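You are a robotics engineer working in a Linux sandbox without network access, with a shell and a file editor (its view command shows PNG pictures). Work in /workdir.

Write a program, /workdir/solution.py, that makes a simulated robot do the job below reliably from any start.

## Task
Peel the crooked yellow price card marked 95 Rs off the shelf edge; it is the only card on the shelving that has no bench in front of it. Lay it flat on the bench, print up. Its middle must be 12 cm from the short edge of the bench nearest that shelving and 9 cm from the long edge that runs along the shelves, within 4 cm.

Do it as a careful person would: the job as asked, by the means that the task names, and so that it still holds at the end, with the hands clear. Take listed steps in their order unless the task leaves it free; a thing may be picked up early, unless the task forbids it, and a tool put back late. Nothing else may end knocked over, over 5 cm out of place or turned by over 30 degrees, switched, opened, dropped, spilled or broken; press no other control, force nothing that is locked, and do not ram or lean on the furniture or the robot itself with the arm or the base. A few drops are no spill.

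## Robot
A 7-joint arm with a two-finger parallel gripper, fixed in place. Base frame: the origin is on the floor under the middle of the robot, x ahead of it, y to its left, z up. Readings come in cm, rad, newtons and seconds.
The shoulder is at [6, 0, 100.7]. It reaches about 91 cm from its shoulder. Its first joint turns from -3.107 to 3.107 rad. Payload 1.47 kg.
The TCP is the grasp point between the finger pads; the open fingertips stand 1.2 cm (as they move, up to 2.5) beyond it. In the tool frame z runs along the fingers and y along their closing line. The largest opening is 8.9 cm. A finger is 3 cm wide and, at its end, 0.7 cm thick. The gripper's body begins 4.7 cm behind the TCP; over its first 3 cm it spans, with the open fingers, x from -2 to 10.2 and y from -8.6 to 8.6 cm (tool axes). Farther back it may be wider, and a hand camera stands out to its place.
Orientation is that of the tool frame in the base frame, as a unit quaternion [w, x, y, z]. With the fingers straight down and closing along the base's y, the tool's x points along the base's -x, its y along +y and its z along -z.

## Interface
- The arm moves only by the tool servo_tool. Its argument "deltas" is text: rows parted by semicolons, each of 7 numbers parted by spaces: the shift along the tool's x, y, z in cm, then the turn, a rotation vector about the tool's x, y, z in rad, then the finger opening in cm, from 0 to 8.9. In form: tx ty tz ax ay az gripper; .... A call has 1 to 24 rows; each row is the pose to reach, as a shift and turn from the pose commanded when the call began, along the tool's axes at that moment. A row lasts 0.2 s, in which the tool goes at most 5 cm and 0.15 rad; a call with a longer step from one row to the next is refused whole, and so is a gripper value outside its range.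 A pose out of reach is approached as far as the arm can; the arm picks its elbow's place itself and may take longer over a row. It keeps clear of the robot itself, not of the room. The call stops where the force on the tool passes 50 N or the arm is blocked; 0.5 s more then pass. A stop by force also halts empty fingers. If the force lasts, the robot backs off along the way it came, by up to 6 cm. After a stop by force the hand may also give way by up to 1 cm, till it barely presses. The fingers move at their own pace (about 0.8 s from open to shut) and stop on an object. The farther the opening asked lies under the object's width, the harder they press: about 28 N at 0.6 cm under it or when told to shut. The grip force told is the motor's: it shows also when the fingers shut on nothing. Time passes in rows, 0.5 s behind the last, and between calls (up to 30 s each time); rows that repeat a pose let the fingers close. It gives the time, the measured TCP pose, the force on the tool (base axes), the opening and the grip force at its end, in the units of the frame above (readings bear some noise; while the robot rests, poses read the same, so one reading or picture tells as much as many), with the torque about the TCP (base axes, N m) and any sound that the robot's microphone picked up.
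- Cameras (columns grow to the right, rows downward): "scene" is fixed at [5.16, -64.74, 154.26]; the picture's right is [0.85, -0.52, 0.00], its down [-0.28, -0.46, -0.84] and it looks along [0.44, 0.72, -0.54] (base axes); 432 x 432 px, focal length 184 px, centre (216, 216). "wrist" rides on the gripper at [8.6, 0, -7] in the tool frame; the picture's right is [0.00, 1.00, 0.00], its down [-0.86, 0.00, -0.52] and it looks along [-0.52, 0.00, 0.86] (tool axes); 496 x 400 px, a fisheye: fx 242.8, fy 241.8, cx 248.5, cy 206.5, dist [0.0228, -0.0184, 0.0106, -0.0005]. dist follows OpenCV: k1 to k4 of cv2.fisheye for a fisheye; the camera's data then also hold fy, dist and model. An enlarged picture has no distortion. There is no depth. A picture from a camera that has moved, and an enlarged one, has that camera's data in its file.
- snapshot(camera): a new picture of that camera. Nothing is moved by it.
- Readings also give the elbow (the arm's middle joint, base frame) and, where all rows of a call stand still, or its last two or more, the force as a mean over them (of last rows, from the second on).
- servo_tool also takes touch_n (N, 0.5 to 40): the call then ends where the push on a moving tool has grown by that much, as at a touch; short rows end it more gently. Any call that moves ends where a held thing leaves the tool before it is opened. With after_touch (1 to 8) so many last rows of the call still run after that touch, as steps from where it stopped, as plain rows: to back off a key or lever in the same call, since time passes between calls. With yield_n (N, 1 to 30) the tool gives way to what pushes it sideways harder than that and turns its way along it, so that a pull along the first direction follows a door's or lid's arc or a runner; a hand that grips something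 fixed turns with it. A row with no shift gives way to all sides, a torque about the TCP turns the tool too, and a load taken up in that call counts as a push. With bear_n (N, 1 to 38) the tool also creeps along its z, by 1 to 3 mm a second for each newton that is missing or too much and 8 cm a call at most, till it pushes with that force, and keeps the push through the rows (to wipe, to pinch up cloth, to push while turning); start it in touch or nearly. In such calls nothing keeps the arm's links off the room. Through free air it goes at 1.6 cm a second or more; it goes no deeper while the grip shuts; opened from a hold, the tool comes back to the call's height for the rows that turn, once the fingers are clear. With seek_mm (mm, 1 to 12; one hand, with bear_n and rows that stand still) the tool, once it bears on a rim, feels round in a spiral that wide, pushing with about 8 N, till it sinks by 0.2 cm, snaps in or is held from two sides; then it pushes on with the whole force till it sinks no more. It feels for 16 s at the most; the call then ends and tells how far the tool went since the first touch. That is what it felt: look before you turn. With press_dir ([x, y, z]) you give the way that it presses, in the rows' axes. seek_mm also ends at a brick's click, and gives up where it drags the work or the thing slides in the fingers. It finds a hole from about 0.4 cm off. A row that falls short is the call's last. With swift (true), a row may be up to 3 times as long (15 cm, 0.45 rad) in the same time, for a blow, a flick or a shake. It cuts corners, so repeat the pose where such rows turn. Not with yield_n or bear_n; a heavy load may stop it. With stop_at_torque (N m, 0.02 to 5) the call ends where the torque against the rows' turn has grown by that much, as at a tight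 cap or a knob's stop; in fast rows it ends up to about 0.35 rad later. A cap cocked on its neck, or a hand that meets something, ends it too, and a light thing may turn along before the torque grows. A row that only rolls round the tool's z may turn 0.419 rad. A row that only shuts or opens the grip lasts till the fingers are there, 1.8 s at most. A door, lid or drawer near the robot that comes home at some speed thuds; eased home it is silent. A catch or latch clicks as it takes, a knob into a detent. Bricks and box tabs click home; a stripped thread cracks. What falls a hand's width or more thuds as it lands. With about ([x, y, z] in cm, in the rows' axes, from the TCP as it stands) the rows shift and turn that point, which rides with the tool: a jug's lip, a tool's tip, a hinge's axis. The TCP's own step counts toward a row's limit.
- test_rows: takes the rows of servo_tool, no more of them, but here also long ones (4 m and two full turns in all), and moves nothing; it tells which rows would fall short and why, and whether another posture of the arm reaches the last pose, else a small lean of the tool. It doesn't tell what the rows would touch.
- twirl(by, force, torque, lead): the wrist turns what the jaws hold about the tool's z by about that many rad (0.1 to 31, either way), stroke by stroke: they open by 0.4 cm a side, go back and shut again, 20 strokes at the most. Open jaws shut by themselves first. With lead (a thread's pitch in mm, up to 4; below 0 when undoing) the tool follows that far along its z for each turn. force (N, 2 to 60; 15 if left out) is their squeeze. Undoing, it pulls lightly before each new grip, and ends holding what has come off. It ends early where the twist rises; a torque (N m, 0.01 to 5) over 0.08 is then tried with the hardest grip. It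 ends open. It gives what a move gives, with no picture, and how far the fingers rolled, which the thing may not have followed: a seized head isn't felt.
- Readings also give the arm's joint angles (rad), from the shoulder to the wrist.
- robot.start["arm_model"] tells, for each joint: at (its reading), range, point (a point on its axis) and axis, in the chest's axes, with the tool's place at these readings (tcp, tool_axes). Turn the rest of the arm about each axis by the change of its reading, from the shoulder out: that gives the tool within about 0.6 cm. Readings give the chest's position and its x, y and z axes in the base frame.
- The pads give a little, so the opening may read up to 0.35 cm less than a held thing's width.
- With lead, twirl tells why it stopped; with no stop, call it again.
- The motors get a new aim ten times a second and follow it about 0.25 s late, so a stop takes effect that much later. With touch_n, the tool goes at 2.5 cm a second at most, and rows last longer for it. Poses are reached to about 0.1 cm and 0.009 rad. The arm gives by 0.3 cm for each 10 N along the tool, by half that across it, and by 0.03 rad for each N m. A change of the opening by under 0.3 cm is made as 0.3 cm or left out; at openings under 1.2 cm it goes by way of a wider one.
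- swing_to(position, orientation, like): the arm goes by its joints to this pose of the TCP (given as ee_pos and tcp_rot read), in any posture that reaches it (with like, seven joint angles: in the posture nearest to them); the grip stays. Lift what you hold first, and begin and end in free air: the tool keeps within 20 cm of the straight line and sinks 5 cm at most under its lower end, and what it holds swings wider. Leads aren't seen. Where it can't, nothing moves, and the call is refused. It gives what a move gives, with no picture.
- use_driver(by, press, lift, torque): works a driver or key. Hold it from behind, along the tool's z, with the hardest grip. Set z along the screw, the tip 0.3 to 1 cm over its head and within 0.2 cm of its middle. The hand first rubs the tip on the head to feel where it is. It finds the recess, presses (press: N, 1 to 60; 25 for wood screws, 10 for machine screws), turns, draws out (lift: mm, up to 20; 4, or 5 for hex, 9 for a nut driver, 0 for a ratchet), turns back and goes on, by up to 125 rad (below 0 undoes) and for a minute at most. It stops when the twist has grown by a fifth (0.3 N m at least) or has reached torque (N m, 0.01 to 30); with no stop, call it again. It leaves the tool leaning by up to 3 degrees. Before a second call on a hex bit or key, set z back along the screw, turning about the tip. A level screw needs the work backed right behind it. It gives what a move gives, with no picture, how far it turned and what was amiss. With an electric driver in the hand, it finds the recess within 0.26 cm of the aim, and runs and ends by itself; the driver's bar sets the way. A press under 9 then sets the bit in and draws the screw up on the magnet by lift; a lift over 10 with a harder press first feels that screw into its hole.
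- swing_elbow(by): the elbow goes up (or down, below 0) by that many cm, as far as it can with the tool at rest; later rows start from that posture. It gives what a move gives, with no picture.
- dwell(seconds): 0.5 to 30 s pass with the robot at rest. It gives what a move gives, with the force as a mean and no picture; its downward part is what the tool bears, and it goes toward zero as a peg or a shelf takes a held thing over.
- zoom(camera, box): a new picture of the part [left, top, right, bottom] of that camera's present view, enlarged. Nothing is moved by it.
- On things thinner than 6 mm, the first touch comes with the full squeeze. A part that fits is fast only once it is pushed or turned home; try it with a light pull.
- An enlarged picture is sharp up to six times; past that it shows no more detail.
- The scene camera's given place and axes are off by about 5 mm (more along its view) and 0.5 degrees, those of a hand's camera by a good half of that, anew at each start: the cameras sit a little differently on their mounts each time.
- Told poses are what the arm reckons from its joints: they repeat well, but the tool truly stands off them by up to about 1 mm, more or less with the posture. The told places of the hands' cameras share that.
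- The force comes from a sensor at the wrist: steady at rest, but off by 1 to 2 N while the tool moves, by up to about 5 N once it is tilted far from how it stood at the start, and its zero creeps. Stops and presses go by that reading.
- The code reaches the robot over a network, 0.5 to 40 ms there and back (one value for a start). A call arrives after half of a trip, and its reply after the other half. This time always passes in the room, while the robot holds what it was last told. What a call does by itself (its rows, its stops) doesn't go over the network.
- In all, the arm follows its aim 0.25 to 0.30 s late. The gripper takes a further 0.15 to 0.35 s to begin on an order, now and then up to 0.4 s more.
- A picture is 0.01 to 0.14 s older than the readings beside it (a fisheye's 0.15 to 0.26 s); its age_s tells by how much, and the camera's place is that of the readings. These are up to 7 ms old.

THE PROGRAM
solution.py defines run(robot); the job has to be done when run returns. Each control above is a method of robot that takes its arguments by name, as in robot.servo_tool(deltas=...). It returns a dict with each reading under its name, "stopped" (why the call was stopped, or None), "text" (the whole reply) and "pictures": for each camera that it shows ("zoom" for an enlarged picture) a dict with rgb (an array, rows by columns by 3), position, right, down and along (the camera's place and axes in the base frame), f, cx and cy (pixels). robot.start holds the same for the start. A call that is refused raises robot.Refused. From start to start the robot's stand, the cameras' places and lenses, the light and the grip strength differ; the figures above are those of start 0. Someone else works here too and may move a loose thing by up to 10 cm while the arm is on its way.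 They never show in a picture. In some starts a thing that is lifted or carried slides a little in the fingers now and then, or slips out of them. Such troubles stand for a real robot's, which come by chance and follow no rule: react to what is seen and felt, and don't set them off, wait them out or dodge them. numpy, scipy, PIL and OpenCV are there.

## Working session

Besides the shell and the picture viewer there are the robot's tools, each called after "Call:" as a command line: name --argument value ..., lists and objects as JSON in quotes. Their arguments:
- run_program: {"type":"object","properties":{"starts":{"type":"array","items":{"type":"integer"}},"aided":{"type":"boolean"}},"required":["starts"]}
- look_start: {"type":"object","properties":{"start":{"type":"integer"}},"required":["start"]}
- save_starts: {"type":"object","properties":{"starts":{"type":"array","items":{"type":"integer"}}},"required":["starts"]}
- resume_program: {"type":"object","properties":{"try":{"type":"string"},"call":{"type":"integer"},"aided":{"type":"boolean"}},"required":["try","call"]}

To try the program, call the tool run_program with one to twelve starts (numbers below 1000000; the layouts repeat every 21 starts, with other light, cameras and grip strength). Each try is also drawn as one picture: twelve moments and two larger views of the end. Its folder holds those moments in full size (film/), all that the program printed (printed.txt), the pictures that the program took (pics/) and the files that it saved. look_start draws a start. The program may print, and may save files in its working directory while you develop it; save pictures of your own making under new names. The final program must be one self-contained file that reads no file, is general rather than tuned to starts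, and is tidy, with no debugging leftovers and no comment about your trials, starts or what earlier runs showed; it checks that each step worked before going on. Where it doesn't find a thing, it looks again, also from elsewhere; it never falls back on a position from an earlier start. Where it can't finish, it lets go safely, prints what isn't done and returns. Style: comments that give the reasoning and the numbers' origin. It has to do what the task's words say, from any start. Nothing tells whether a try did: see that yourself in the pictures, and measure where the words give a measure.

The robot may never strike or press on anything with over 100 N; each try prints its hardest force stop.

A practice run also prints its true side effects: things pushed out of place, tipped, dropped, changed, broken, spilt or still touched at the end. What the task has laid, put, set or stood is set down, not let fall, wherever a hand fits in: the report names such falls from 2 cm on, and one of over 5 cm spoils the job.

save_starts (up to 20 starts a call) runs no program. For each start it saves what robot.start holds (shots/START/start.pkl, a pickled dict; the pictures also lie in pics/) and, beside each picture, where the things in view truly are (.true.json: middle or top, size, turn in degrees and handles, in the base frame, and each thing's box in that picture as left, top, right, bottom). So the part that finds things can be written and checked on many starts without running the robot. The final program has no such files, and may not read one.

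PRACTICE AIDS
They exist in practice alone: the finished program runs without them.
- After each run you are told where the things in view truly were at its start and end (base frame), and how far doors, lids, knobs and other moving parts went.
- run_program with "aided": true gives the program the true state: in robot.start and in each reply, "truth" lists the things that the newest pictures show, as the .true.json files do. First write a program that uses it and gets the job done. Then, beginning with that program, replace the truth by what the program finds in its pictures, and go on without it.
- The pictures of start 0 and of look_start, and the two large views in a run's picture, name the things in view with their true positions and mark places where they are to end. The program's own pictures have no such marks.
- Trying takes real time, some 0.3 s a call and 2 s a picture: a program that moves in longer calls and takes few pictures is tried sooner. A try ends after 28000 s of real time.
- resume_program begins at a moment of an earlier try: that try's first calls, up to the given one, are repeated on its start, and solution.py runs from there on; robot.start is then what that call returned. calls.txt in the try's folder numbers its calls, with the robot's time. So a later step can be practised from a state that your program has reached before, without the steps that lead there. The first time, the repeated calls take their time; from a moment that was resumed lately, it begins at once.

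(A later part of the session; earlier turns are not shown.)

View /workdir/dev/m.png

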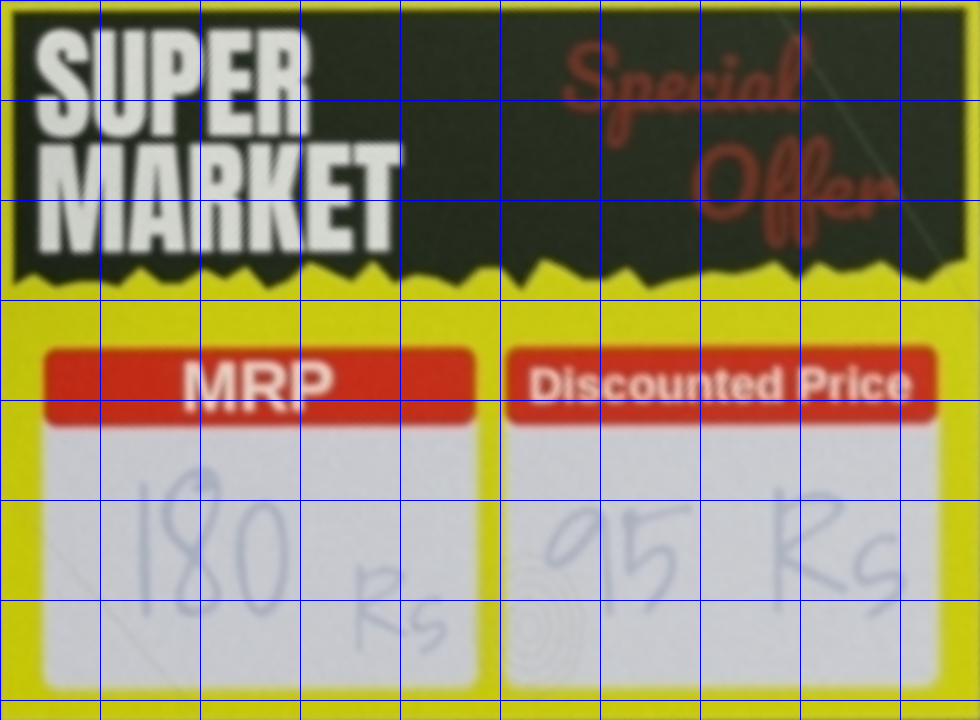

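View /workdir/dev/w.png

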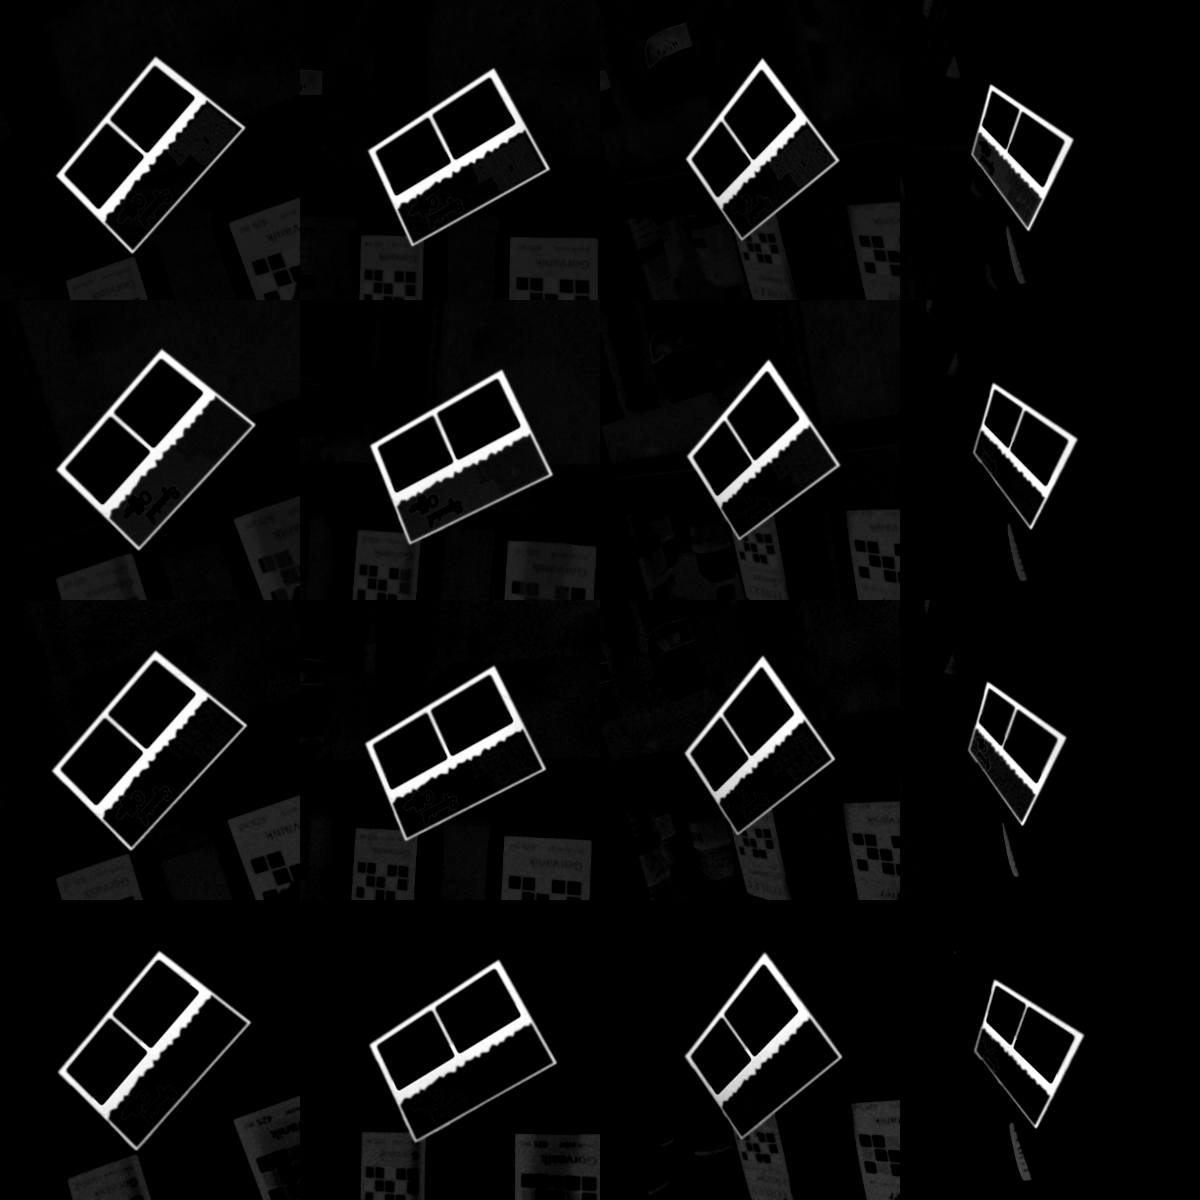

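```bash
cd /workdir; ls; ls dev runs; cat dev/lib.py; echo ------; cat dev/e8.py; echo ------; cat dev/e10.py
```

```text
dev
pics
runs
shots
solution.py
start0
dev:
e1.py
e10.py
e2.py
e3.py
e4.py
e5.py
e6.py
e7.py
e8.py
e9.py
kin.py
kin2.py
kin3.py
lib.py
m.png
m0.png
m1.png
m2.png
mont.py
p1.py
summ.py
w.png

runs:
002_start1
004_start0
004_start5
005_start5
006_start5
007_start5
008_start0
009_start5
010_start0
011_start0
011_start23
011_start31
011_start32
012_start0
013_start0
014_start0
015_start0
015_start1
015_start2
015_start3
import numpy as np, cv2
from scipy.spatial.transform import Rotation as Rot
from scipy.optimize import least_squares
UP=np.array([0,0,1.])
def unit(v):
    v=np.asarray(v,float); return v/np.linalg.norm(v)
def q2R(q): return Rot.from_quat([q[1],q[2],q[3],q[0]]).as_matrix()
def R2q(R):
    x,y,z,w=Rot.from_matrix(R).as_quat(); return [float(w),float(x),float(y),float(z)]
def rot(axis,a): return Rot.from_rotvec(unit(axis)*a).as_matrix()
def frame(z,x):
    z=unit(z); x=unit(np.asarray(x)-z*np.dot(x,z)); return np.column_stack([x,np.cross(z,x),z])
class Arm:
    def __init__(s,start):
        m=start['arm_model']
        C=np.array(start['chest axes']).T; c=np.array(start['chest position'])
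        s.at=np.array(m['at']); s.rng=np.array(m['range'])
        s.pt=np.array(m['point'])@C.T+c; s.ax=np.array(m['axis'])@C.T
        s.ax/=np.linalg.norm(s.ax,axis=1)[:,None]
        s.tcp=C@np.array(m['tcp'])+c; s.R=Rot.from_matrix(C@np.array(m['tool_axes']).T).as_matrix()
    def fk(s,q):
        R=np.eye(3); t=np.zeros(3); pts=[]; axs=[]
        Rs=Rot.from_rotvec(s.ax*(np.asarray(q)-s.at)[:,None]).as_matrix()
        for i in range(7):
            pts.append(R@s.pt[i]+t); axs.append(R@s.ax[i])
            t=t+R@(s.pt[i]-Rs[i]@s.pt[i]); R=R@Rs[i]
        return R@s.tcp+t, R@s.R, np.array(pts), np.array(axs)
    def ik(s,p,R,q0,w=0.02):
        lo,hi=s.rng[:,0]+.03,s.rng[:,1]-.03
        def res(q):
            P,Q,_,_=s.fk(q)
            return np.r_[P-p,30*Rot.from_matrix(Q@R.T).as_rotvec(),w*(q-q0)]
        r=least_squares(res,np.clip(q0,lo+1e-3,hi-1e-3),bounds=(lo,hi),max_nfev=100)
        return r.x,np.linalg.norm(r.fun[:6])
class Hand:
    def __init__(s,robot):
        s.robot=robot; s.take(robot.start); s.arm=Arm(robot.start); s.grip=min(8.9,robot.start['gripper_width'])
    def take(s,r):
        s.r=r; s.p=np.array(r['ee_pos']); s.R=q2R(r['tcp_rot']); s.q=np.array(r['joint angles']); return r
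    def log(s,tag=''):
        r=s.r; print(tag,'t',r['clock'],'p',r['ee_pos'],'F',r['force'],'T',r['ft_torque'],'w',r['gripper_width'],r['grasp_force'],'q',r['joint angles'],'stop',r['stopped'])
    def rows(s,poses,grip=None,**kw):
        if grip is not None: s.grip=grip
        out=[]
        for p,R in poses:
            d=s.R.T@(p-s.p); a=Rot.from_matrix(s.R.T@R).as_rotvec()
            out.append(' '.join('%.4f'%v for v in [*d,*a,s.grip]))
        return s.take(s.robot.servo_tool(deltas='; '.join(out),**kw))
    def move(s,p,R=None,grip=None,step=3.,turn=.12,**kw):
        R=s.R if R is None else R; p=np.asarray(p,float)
        while True:
            a=Rot.from_matrix(s.R.T@R).as_rotvec(); d=p-s.p
            n=max(1,int(np.ceil(max(np.linalg.norm(d)/step,np.linalg.norm(a)/turn))))
            r=s.rows([(s.p+d*k/n,s.R@Rot.from_rotvec(a*k/n).as_matrix()) for k in range(1,min(n,24)+1)],grip,**kw)
            if n<=24 or r['stopped']: return r
    def swing(s,p,R,like=None):
        kw={} if like is None else dict(like=[float(v) for v in like])
        return s.take(s.robot.swing_to(position=[float(v) for v in p],orientation=R2q(R),**kw))
    def joints(s,q,parts=3):
        q0=s.q.copy()
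        for k in range(1,parts+1):
            qq=q0+(q-q0)*k/parts; p,R,_,_=s.arm.fk(qq)
            s.swing(p,R,qq); print('   want',np.round(qq,2),'got',s.q,np.round(p,1),s.r['clock'])
    def test(s,p,R):
        d=s.R.T@(p-s.p); a=Rot.from_matrix(s.R.T@R).as_rotvec()
        t=s.robot.test_rows(deltas=' '.join('%.4f'%v for v in [*d,*a,s.grip])); print('TEST',{k:v for k,v in t.items() if k!='truth'})
class Hand2(Hand):
    def __init__(s,robot,grip):
        s.robot=robot; s.take(robot.start); s.grip=grip; s.pic=robot.snapshot(camera='scene')['pictures']['scene']
def zs(h,c,w=36):
    if not hasattr(h,'pic'): h.pic=h.robot.start['pictures']['scene']
    pic=h.pic
    d=c-pic['position']; x=pic['cx']+pic['f']*d@pic['right']/(d@pic['along']); y=pic['cy']+pic['f']*d@pic['down']/(d@pic['along'])
    x=np.clip(x,w,432-w); y=np.clip(y,w,432-w)
    r=h.robot.zoom(camera='scene',box=[int(x-w),int(y-w),int(x+w),int(y+w)]); tell(h,r)
def tell(h,r=None):
    r=h.r if r is None else r
    for t in r['truth']:
        if t['name']=='price card':
            print('      card',t['centre'],t['yaw'],t['tilt'],t['foot_top_z'],'in tool',np.round(h.R.T@(t['centre']-h.p),2)); break
CAM_AT=np.array([8.6,0,-7.]); 
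def aim(arm,eye,target,ref,tilt=.12):
    a=np.arctan2(.52,.86)-tilt; view=np.array([-np.sin(a),0,np.cos(a)])
    lo,hi=arm.rng[:,0]+.25,arm.rng[:,1]-.25; lo[5]=.35; hi[5]=2.0; hi[3]=2.4
    W=np.array([1.5,.5,4,.5,1.5,1.,1.5])
    def res(q):
        P,Q,_,_=arm.fk(q); e=P+Q@CAM_AT
        return np.r_[.7*(e-eye),20*(Q@view-unit(target-e)),W*(q-ref)]
    return least_squares(res,np.clip(ref,lo+1e-3,hi-1e-3),bounds=(lo,hi),max_nfev=60).x
def glide(h,q,grip=None):
    q0=h.q.copy(); p0=h.p.copy(); p1=h.arm.fk(q)[0]
    ts=np.linspace(0,1,41); Rs=[h.arm.fk(q0+(q-q0)*t)[1] for t in ts]
    turn=max(Rot.from_matrix(a.T@b).magnitude() for a,b in zip(Rs,Rs[1:]))*40
    N=max(1,int(np.ceil(max(np.linalg.norm(p1-p0)/4,turn/.13))))
    poses=[(p0+(p1-p0)*k/N,h.arm.fk(q0+(q-q0)*k/N)[1]) for k in range(1,N+1)]
    for i in range(0,N,22):
        r=h.rows(poses[i:i+22],grip)
        if r['stopped']: break
    return r
def project(pic,P):
    d=np.asarray(P,float)-pic['position']; x,y,z=d@pic['right'],d@pic['down'],d@pic['along']
    if pic.get('model')=='fisheye':
        r=np.maximum(np.hypot(x,y),1e-9); t=np.arctan2(r,z); k=pic['dist']; t2=t*t
        s=t*(1+t2*(k[0]+t2*(k[1]+t2*(k[2]+t2*k[3]))))/r
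        return np.stack([pic['cx']+pic['f']*s*x,pic['cy']+pic['fy']*s*y],-1)
    return np.stack([pic['cx']+pic['f']*x/z,pic['cy']+pic.get('fy',pic['f'])*y/z],-1)
------
def run(robot):
    h=Hand2(robot,0)
    u=unit([1,-1,0]); n=unit([1,1,0]); tell(h)
    goal=np.array([67.2,.7,80])
    hd=np.array([np.cos(np.radians(-15)),np.sin(np.radians(-15)),0]); right=np.cross(hd,UP)
    def Z(p): a=np.radians(p); return hd*np.cos(a)-UP*np.sin(a)
    P=goal-hd*3+UP*22
    z=unit(u-UP*.8); h.move(P,frame(z,-UP)); h.log(); tell(h)
    h.move(P,frame(Z(70),-right)); h.log(); tell(h)
    h.move(P,frame(Z(70),hd)); h.log(); tell(h)
    h.move(P,frame(Z(70),right)); h.log(); tell(h)
    R=frame(Z(45),right); p=goal+hd*4.9-Z(45)*10.5
    h.move(p+UP*1,R); h.log(); tell(h)
    h.move(p-UP*.5,step=.2,touch_n=1.5); h.log(); tell(h)
    h.rows([(h.p,h.R)]*2,grip=3); zs(h,goal,25)
    tipT=np.array([0,1.5,2.2])
    R=frame(Z(70),right); h.move(goal-hd*4.7+UP*1.5-R@tipT,R,step=.5,turn=.05); h.log(); zs(h,goal,25)
    R=frame(Z(90),right); h.move(goal-hd*4.9+UP*1.5-R@tipT,R,step=.5,turn=.05); h.log(); zs(h,goal,25)
    h.move(h.p-UP*2,step=.2,touch_n=3); h.log(); zs(h,goal,25); robot.snapshot(camera='wrist')
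    h.rows([(h.p+hd*.5-UP*.05,h.R)]*2,grip=4); h.log(); zs(h,goal,25)
    h.rows([(h.p+hd*.5-UP*.1,h.R)]*2,grip=5); h.log(); zs(h,goal,25);  robot.snapshot(camera='wrist')
    h.move(h.p+UP*2,step=.5); zs(h,goal,25)
    h.move(h.p+UP*6,step=1); zs(h,goal,25);  robot.snapshot(camera='wrist')
------
import pickle
def run(robot):
    h=Hand(robot); data={}
    c=np.array([t for t in robot.start['truth'] if t['name']=='price card' and t['centre'][2]>120][0]['centre'])
    u=unit([1,-1,0]); n=unit([1,1,0]); data['c']=c
    def ref(t,q5=-.5,q7=-2.2): return np.array([np.arctan2(t[1],t[0]-6),-.3,0,1.8,q5,1.0,q7])
    def shot(tag,zoom=False):
        h.log(tag); pic=robot.snapshot(camera='wrist')['pictures']['wrist']; data[tag]=dict(pic=pic,p=h.p,R=h.R,q=h.q)
        if zoom:
            px=project(pic,c); r=pic['f']*8.5/np.linalg.norm(c-pic['position'])
            box=[int(max(0,px[0]-r)),int(max(0,px[1]-r)),int(min(496,px[0]+r)),int(min(400,px[1]+r))]
            data[tag]['zoom']=robot.zoom(camera='wrist',box=box)['pictures']['zoom']; data[tag]['box']=box
    h.move(np.r_[h.p[:2],120])
    dvec=np.array([np.cos(np.radians(25)),np.sin(np.radians(25)),0]); eye=np.array([6,0,135.])+dvec*24; t=eye+dvec*40-UP*17
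    glide(h,aim(h.arm,eye,t,ref(t))); shot('S',True)
    for i,(du,dn) in enumerate([(-8,-32),(8,-22),(22,-34)]):
        eye=c+du*u+dn*n; eye[2]=128; t=c+u*15-n*15; t[2]=80; glide(h,aim(h.arm,eye,t,ref(eye,0,-1.6))); shot('B%d'%i)
    for i,(du,dn,dz,q5) in enumerate([(-9,-26,5,-.5),(-16,-19,-2,-1.2)]):
        eye=c+du*u+dn*n+dz*UP; glide(h,aim(h.arm,eye,c,ref(c,q5,-2.8-q5))); shot('C%d'%i,True)
    a=np.radians(28); z=u*np.cos(a)+UP*np.sin(a); v=-u*np.sin(a)+UP*np.cos(a)
    R=frame(z,-UP); g=c-z*(4.9-2.3+2.2)-v*2
    h.move(g-z*5-n*12,R,grip=2.5,step=4); shot('C2',True)
    pickle.dump(data,open('data.pkl','wb'))
```

```bash
cd /workdir; cat dev/e7.py; echo -----; cat dev/p1.py; ls runs/015_start0 runs/015_start0/pics; cat runs/015_start0/printed.txt; cat dev/mont.py; python3 -c "
import pickle
d=pickle.load(open('runs/015_start0/data.pkl','rb'))
print(d['S']['pic'].keys()); print({k:v for k,v in d['S']['zoom'].items() if k!='rgb'})
s=pickle.load(open('shots/0/start.pkl','rb')); print(s.keys()); print(s['text'][:1500])
"; nproc
```

```text
def run(robot):
    h=Hand2(robot,0)
    u=unit([1,-1,0]); n=unit([1,1,0]); tell(h)
    # print down, 25 deg, just above the bench; then open
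    p0=h.p.copy()
    th=np.radians(25); z=u*np.cos(th)-UP*np.sin(th)
    h.move(p0+UP*2-n*6,frame(z,-UP)); h.log(); tell(h)
    h.move(h.p,frame(z,n-UP*.6)); h.log(); tell(h)
    h.rows([(h.p,h.R)]*2,grip=1.5); zs(h,h.p,25)
    h.rows([(h.p,h.R)]*2,grip=4); zs(h,h.p,25)
    for k in range(3):
        h.take(robot.dwell(seconds=10)); zs(h,h.p,25)
-----
import sys,pickle,glob; sys.path.insert(0,'dev')
from lib import *
def yellowness(rgb):
    r,g,b=np.moveaxis(cv2.GaussianBlur(rgb.astype(np.float32),(0,0),.8),2,0)
    return np.minimum(r,g)-b-np.abs(r-g)
out=[];ys=[]
for f in sorted(glob.glob('runs/015*/data.pkl')):
    D=pickle.load(open(f,'rb'))
    for k in ['S','C0','C1','C2']:
        rgb=D[k]['zoom']['rgb']; y=yellowness(rgb); top=np.percentile(y,99.5)
        m=(y>.35*top).astype(np.uint8); n,lab,st,_=cv2.connectedComponentsWithStats(m); i=1+np.argmax(st[1:,4])
        hull=cv2.convexHull(np.argwhere(lab==i)[:,::-1].astype(np.int32))
        q=cv2.approxPolyDP(hull,8,True)[:,0].astype(np.float32); print(f,k,rgb.shape,top,len(q),yellowness(D[k]['pic']['rgb']).max())
        ys.append(cv2.resize(np.clip(y/top*255,0,255).astype(np.uint8),(300,300)))
        if k=='C0':
            j=np.argmax(q[:,0]); q=np.roll(q,-j,0)
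            H=cv2.getPerspectiveTransform(q,np.float32([[0,0],[980,0],[980,720],[0,720]])); out.append(cv2.warpPerspective(rgb,H,(980,720)))
im=np.mean(out,0).astype(np.uint8)[:,:,::-1].copy()
for x in range(0,980,100): cv2.line(im,(x,0),(x,720),(255,0,0),1)
for x in range(0,720,100): cv2.line(im,(0,x),(980,x),(255,0,0),1)
cv2.imwrite('dev/m.png',im); cv2.imwrite('dev/w.png',np.vstack([np.hstack(ys[i:i+4]) for i in range(0,16,4)]))
runs/015_start0:
calls.txt
data.pkl
film
film.png
pics
printed.txt
solution.py

runs/015_start0/pics:
000_scene.json
000_scene.png
000_wrist.json
000_wrist.png
003_wrist.json
003_wrist.png
004_zoom.json
004_zoom.png
007_wrist.json
007_wrist.png
009_wrist.json
009_wrist.png
012_wrist.json
012_wrist.png
016_wrist.json
016_wrist.png
017_zoom.json
017_zoom.png
019_wrist.json
019_wrist.png
020_zoom.json
020_zoom.png
023_wrist.json
023_wrist.png
024_zoom.json
024_zoom.png
S t 3.4 p [38.21, 13.66, 135.43] F [-0.5, -0.3, -0.1] T [0.03, -0.09, 0.01] w 8.88 0.1 q [0.689, -0.73, -0.176, 1.836, -0.065, 1.257, -2.829] stop None
B0 t 7.0 p [33.52, 5.23, 119.83] F [-0.4, -0.4, -0.3] T [0.05, -0.08, 0.03] w 8.88 0.0 q [0.14, -1.031, -0.115, 2.351, 0.229, 1.285, -1.618] stop None
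B1 t 9.3 p [47.36, 2.04, 118.12] F [-0.1, -0.1, 0.1] T [0.0, -0.03, 0.01] w 8.88 0.0 q [0.127, -0.45, -0.229, 1.998, 0.335, 1.279, -1.398] stop None
B2 t 12.1 p [46.58, -11.01, 117.02] F [0.0, -0.1, -0.1] T [0.01, -0.04, 0.02] w 8.88 0.1 q [-0.002, -0.391, -0.531, 2.011, 0.602, 1.351, -1.251] stop None
C0 t 19.1 p [41.61, 20.65, 133.43] F [-0.2, -0.5, -0.2] T [0.05, -0.08, 0.05] w 8.88 0.1 q [0.641, -0.716, -0.031, 2.07, -0.236, 0.831, -2.904] stop None
C1 t 20.9 p [41.85, 25.32, 128.8] F [-0.2, -0.6, -0.7] T [0.02, -0.12, 0.1] w 8.88 0.0 q [0.213, -0.798, 0.368, 2.349, -0.45, 0.422, -2.117] stop None
C2 t 24.5 p [42.96, 24.83, 118.98] F [-0.5, -0.5, -1.9] T [-0.34, -0.09, 0.03] w 2.48 0.1 q [0.443, 0.218, 0.78, 2.162, -1.819, 2.295, -0.99] stop None
import sys,glob,cv2,numpy as np,os
# usage: mont.py out cols size files...
out,cols,size=sys.argv[1],int(sys.argv[2]),int(sys.argv[3]); ims=[]
for f in sys.argv[4:]:
    im=cv2.imread(f); s=size/max(im.shape[:2]); im=cv2.resize(im,None,fx=s,fy=s,interpolation=cv2.INTER_AREA if s<1 else cv2.INTER_CUBIC)
    c=np.zeros((size,size,3),np.uint8); c[:im.shape[0],:im.shape[1]]=im[:size,:size]
    cv2.putText(c,'/'.join(f.split('/')[-3:]).replace('pics/','').replace('.png',''),(4,14),0,.45,(0,0,255),1); ims.append(c)
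while len(ims)%cols: ims.append(np.zeros_like(ims[0]))
cv2.imwrite(out,np.vstack([np.hstack(ims[i:i+cols]) for i in range(0,len(ims),cols)]))
dict_keys(['position', 'right', 'down', 'along', 'f', 'cx', 'cy', 'fy', 'dist', 'model', 'age_s', 'rgb'])
{'position': array([ 27.52,  10.58, 134.91]), 'right': array([-0.2825,  0.9211,  0.2677]), 'down': array([ 0.3558, -0.1586,  0.9211]), 'along': array([ 0.8909,  0.3554, -0.283 ]), 'f': 959.0, 'cx': 103.4, 'cy': 283.1, 'age_s': 0.213}
dict_keys(['stopped', 'text', 'clock', 'ee_pos', 'tcp_rot', 'force', 'ft_torque', 'gripper_width', 'grasp_force', 'joint angles', 'elbow', 'chest position', 'chest axes', 'pictures', 'arm_model'])
clock: 0.0
ee_pos: [38.37, 27.45, 112.07]
tcp_rot: [0.0, 0.0, 1.0, 0.0]
force: [0.0, 0.0, 0.0]
ft_torque: [0.0, 0.0, 0.0]
gripper_width: 8.88
grasp_force: 0.1
joint angles: [0.709, -0.168, -0.005, 1.78, 0.0, 1.527, -2.438]
elbow: [6.22, 0.21, 130.51]
chest position: [0.01, 0.0, 100.7]
chest axes: [[1.0, 0.0004, 0.0], [-0.0004, 1.0, 0.0], [0.0, 0.0, 1.0]]
2
```

```bash
cd /workdir; python3 - <<'E'
import pickle,numpy as np,cv2
rows=[]
for s in [0,1,2,3]:
    d=pickle.load(open(f'runs/015_start{s}/data.pkl','rb'))
    rows.append(np.hstack([d[k]['pic']['rgb'] for k in ['S','B0','B1','B2']]))
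cv2.imwrite('dev/m.png',np.vstack(rows)[:,:,::-1])
E
```

```text
(no output)
```

View /workdir/dev/m.png

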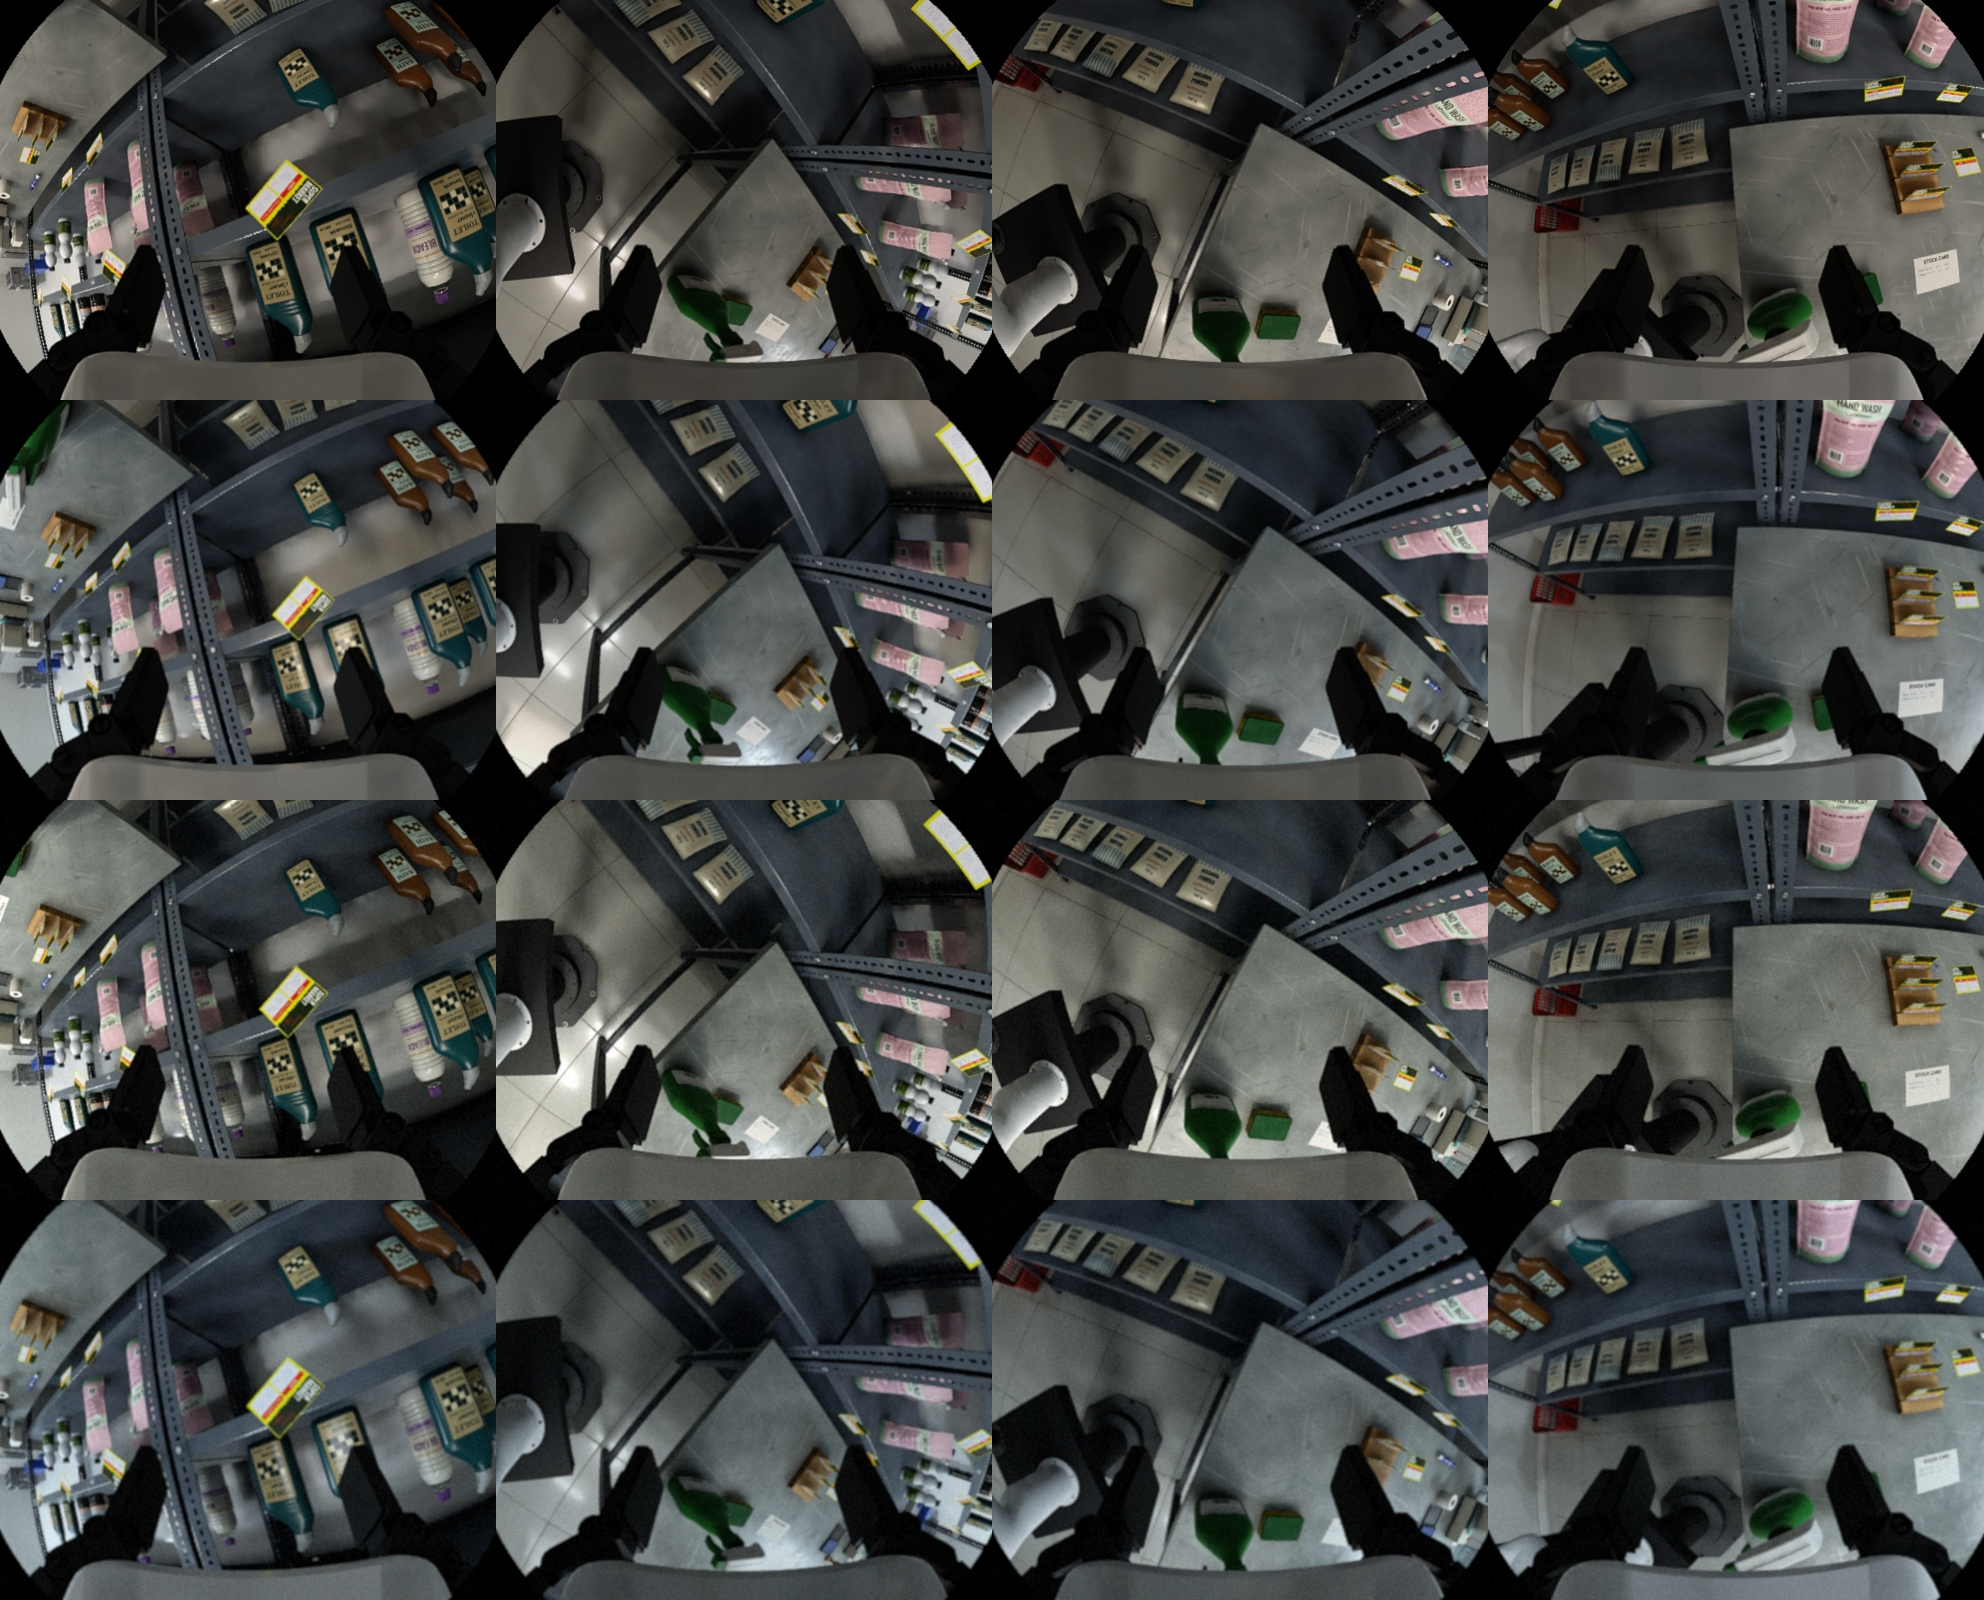

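```bash
cd /workdir; python3 - <<'E'
import pickle,numpy as np,cv2
rows=[]
for s in [0,1,2,3]:
    d=pickle.load(open(f'runs/015_start{s}/data.pkl','rb'))
    rows.append(np.hstack([cv2.resize(d[k]['zoom']['rgb'],(400,400)) for k in ['S','C0','C1','C2']]))
    print(s,d['c'],[ (d[k]['box'],d[k]['zoom']['rgb'].shape) for k in ['S','C0','C1','C2']])
cv2.imwrite('dev/m.png',np.vstack(rows)[:,:,::-1])
E
```

```text
0 [ 57.   27.8 125.3] [([224, 140, 340, 257], (496, 496, 3)), ([175, 102, 323, 250], (496, 496, 3)), ([166, 95, 331, 261], (496, 496, 3)), ([291, 120, 468, 297], (496, 496, 3))]
1 [ 64.1  34.8 125.3] [([254, 162, 346, 254], (496, 496, 3)), ([177, 103, 324, 250], (496, 496, 3)), ([164, 93, 330, 259], (496, 496, 3)), ([292, 121, 469, 298], (496, 496, 3))]
2 [ 60.5  31.3 125.3] [([241, 151, 343, 253], (496, 496, 3)), ([178, 103, 325, 250], (496, 496, 3)), ([165, 94, 331, 260], (496, 496, 3)), ([292, 123, 469, 300], (496, 496, 3))]
3 [ 57.   27.8 125.3] [([224, 140, 340, 256], (496, 496, 3)), ([176, 104, 323, 251], (496, 496, 3)), ([167, 93, 332, 259], (496, 496, 3)), ([291, 122, 468, 299], (496, 496, 3))]
```

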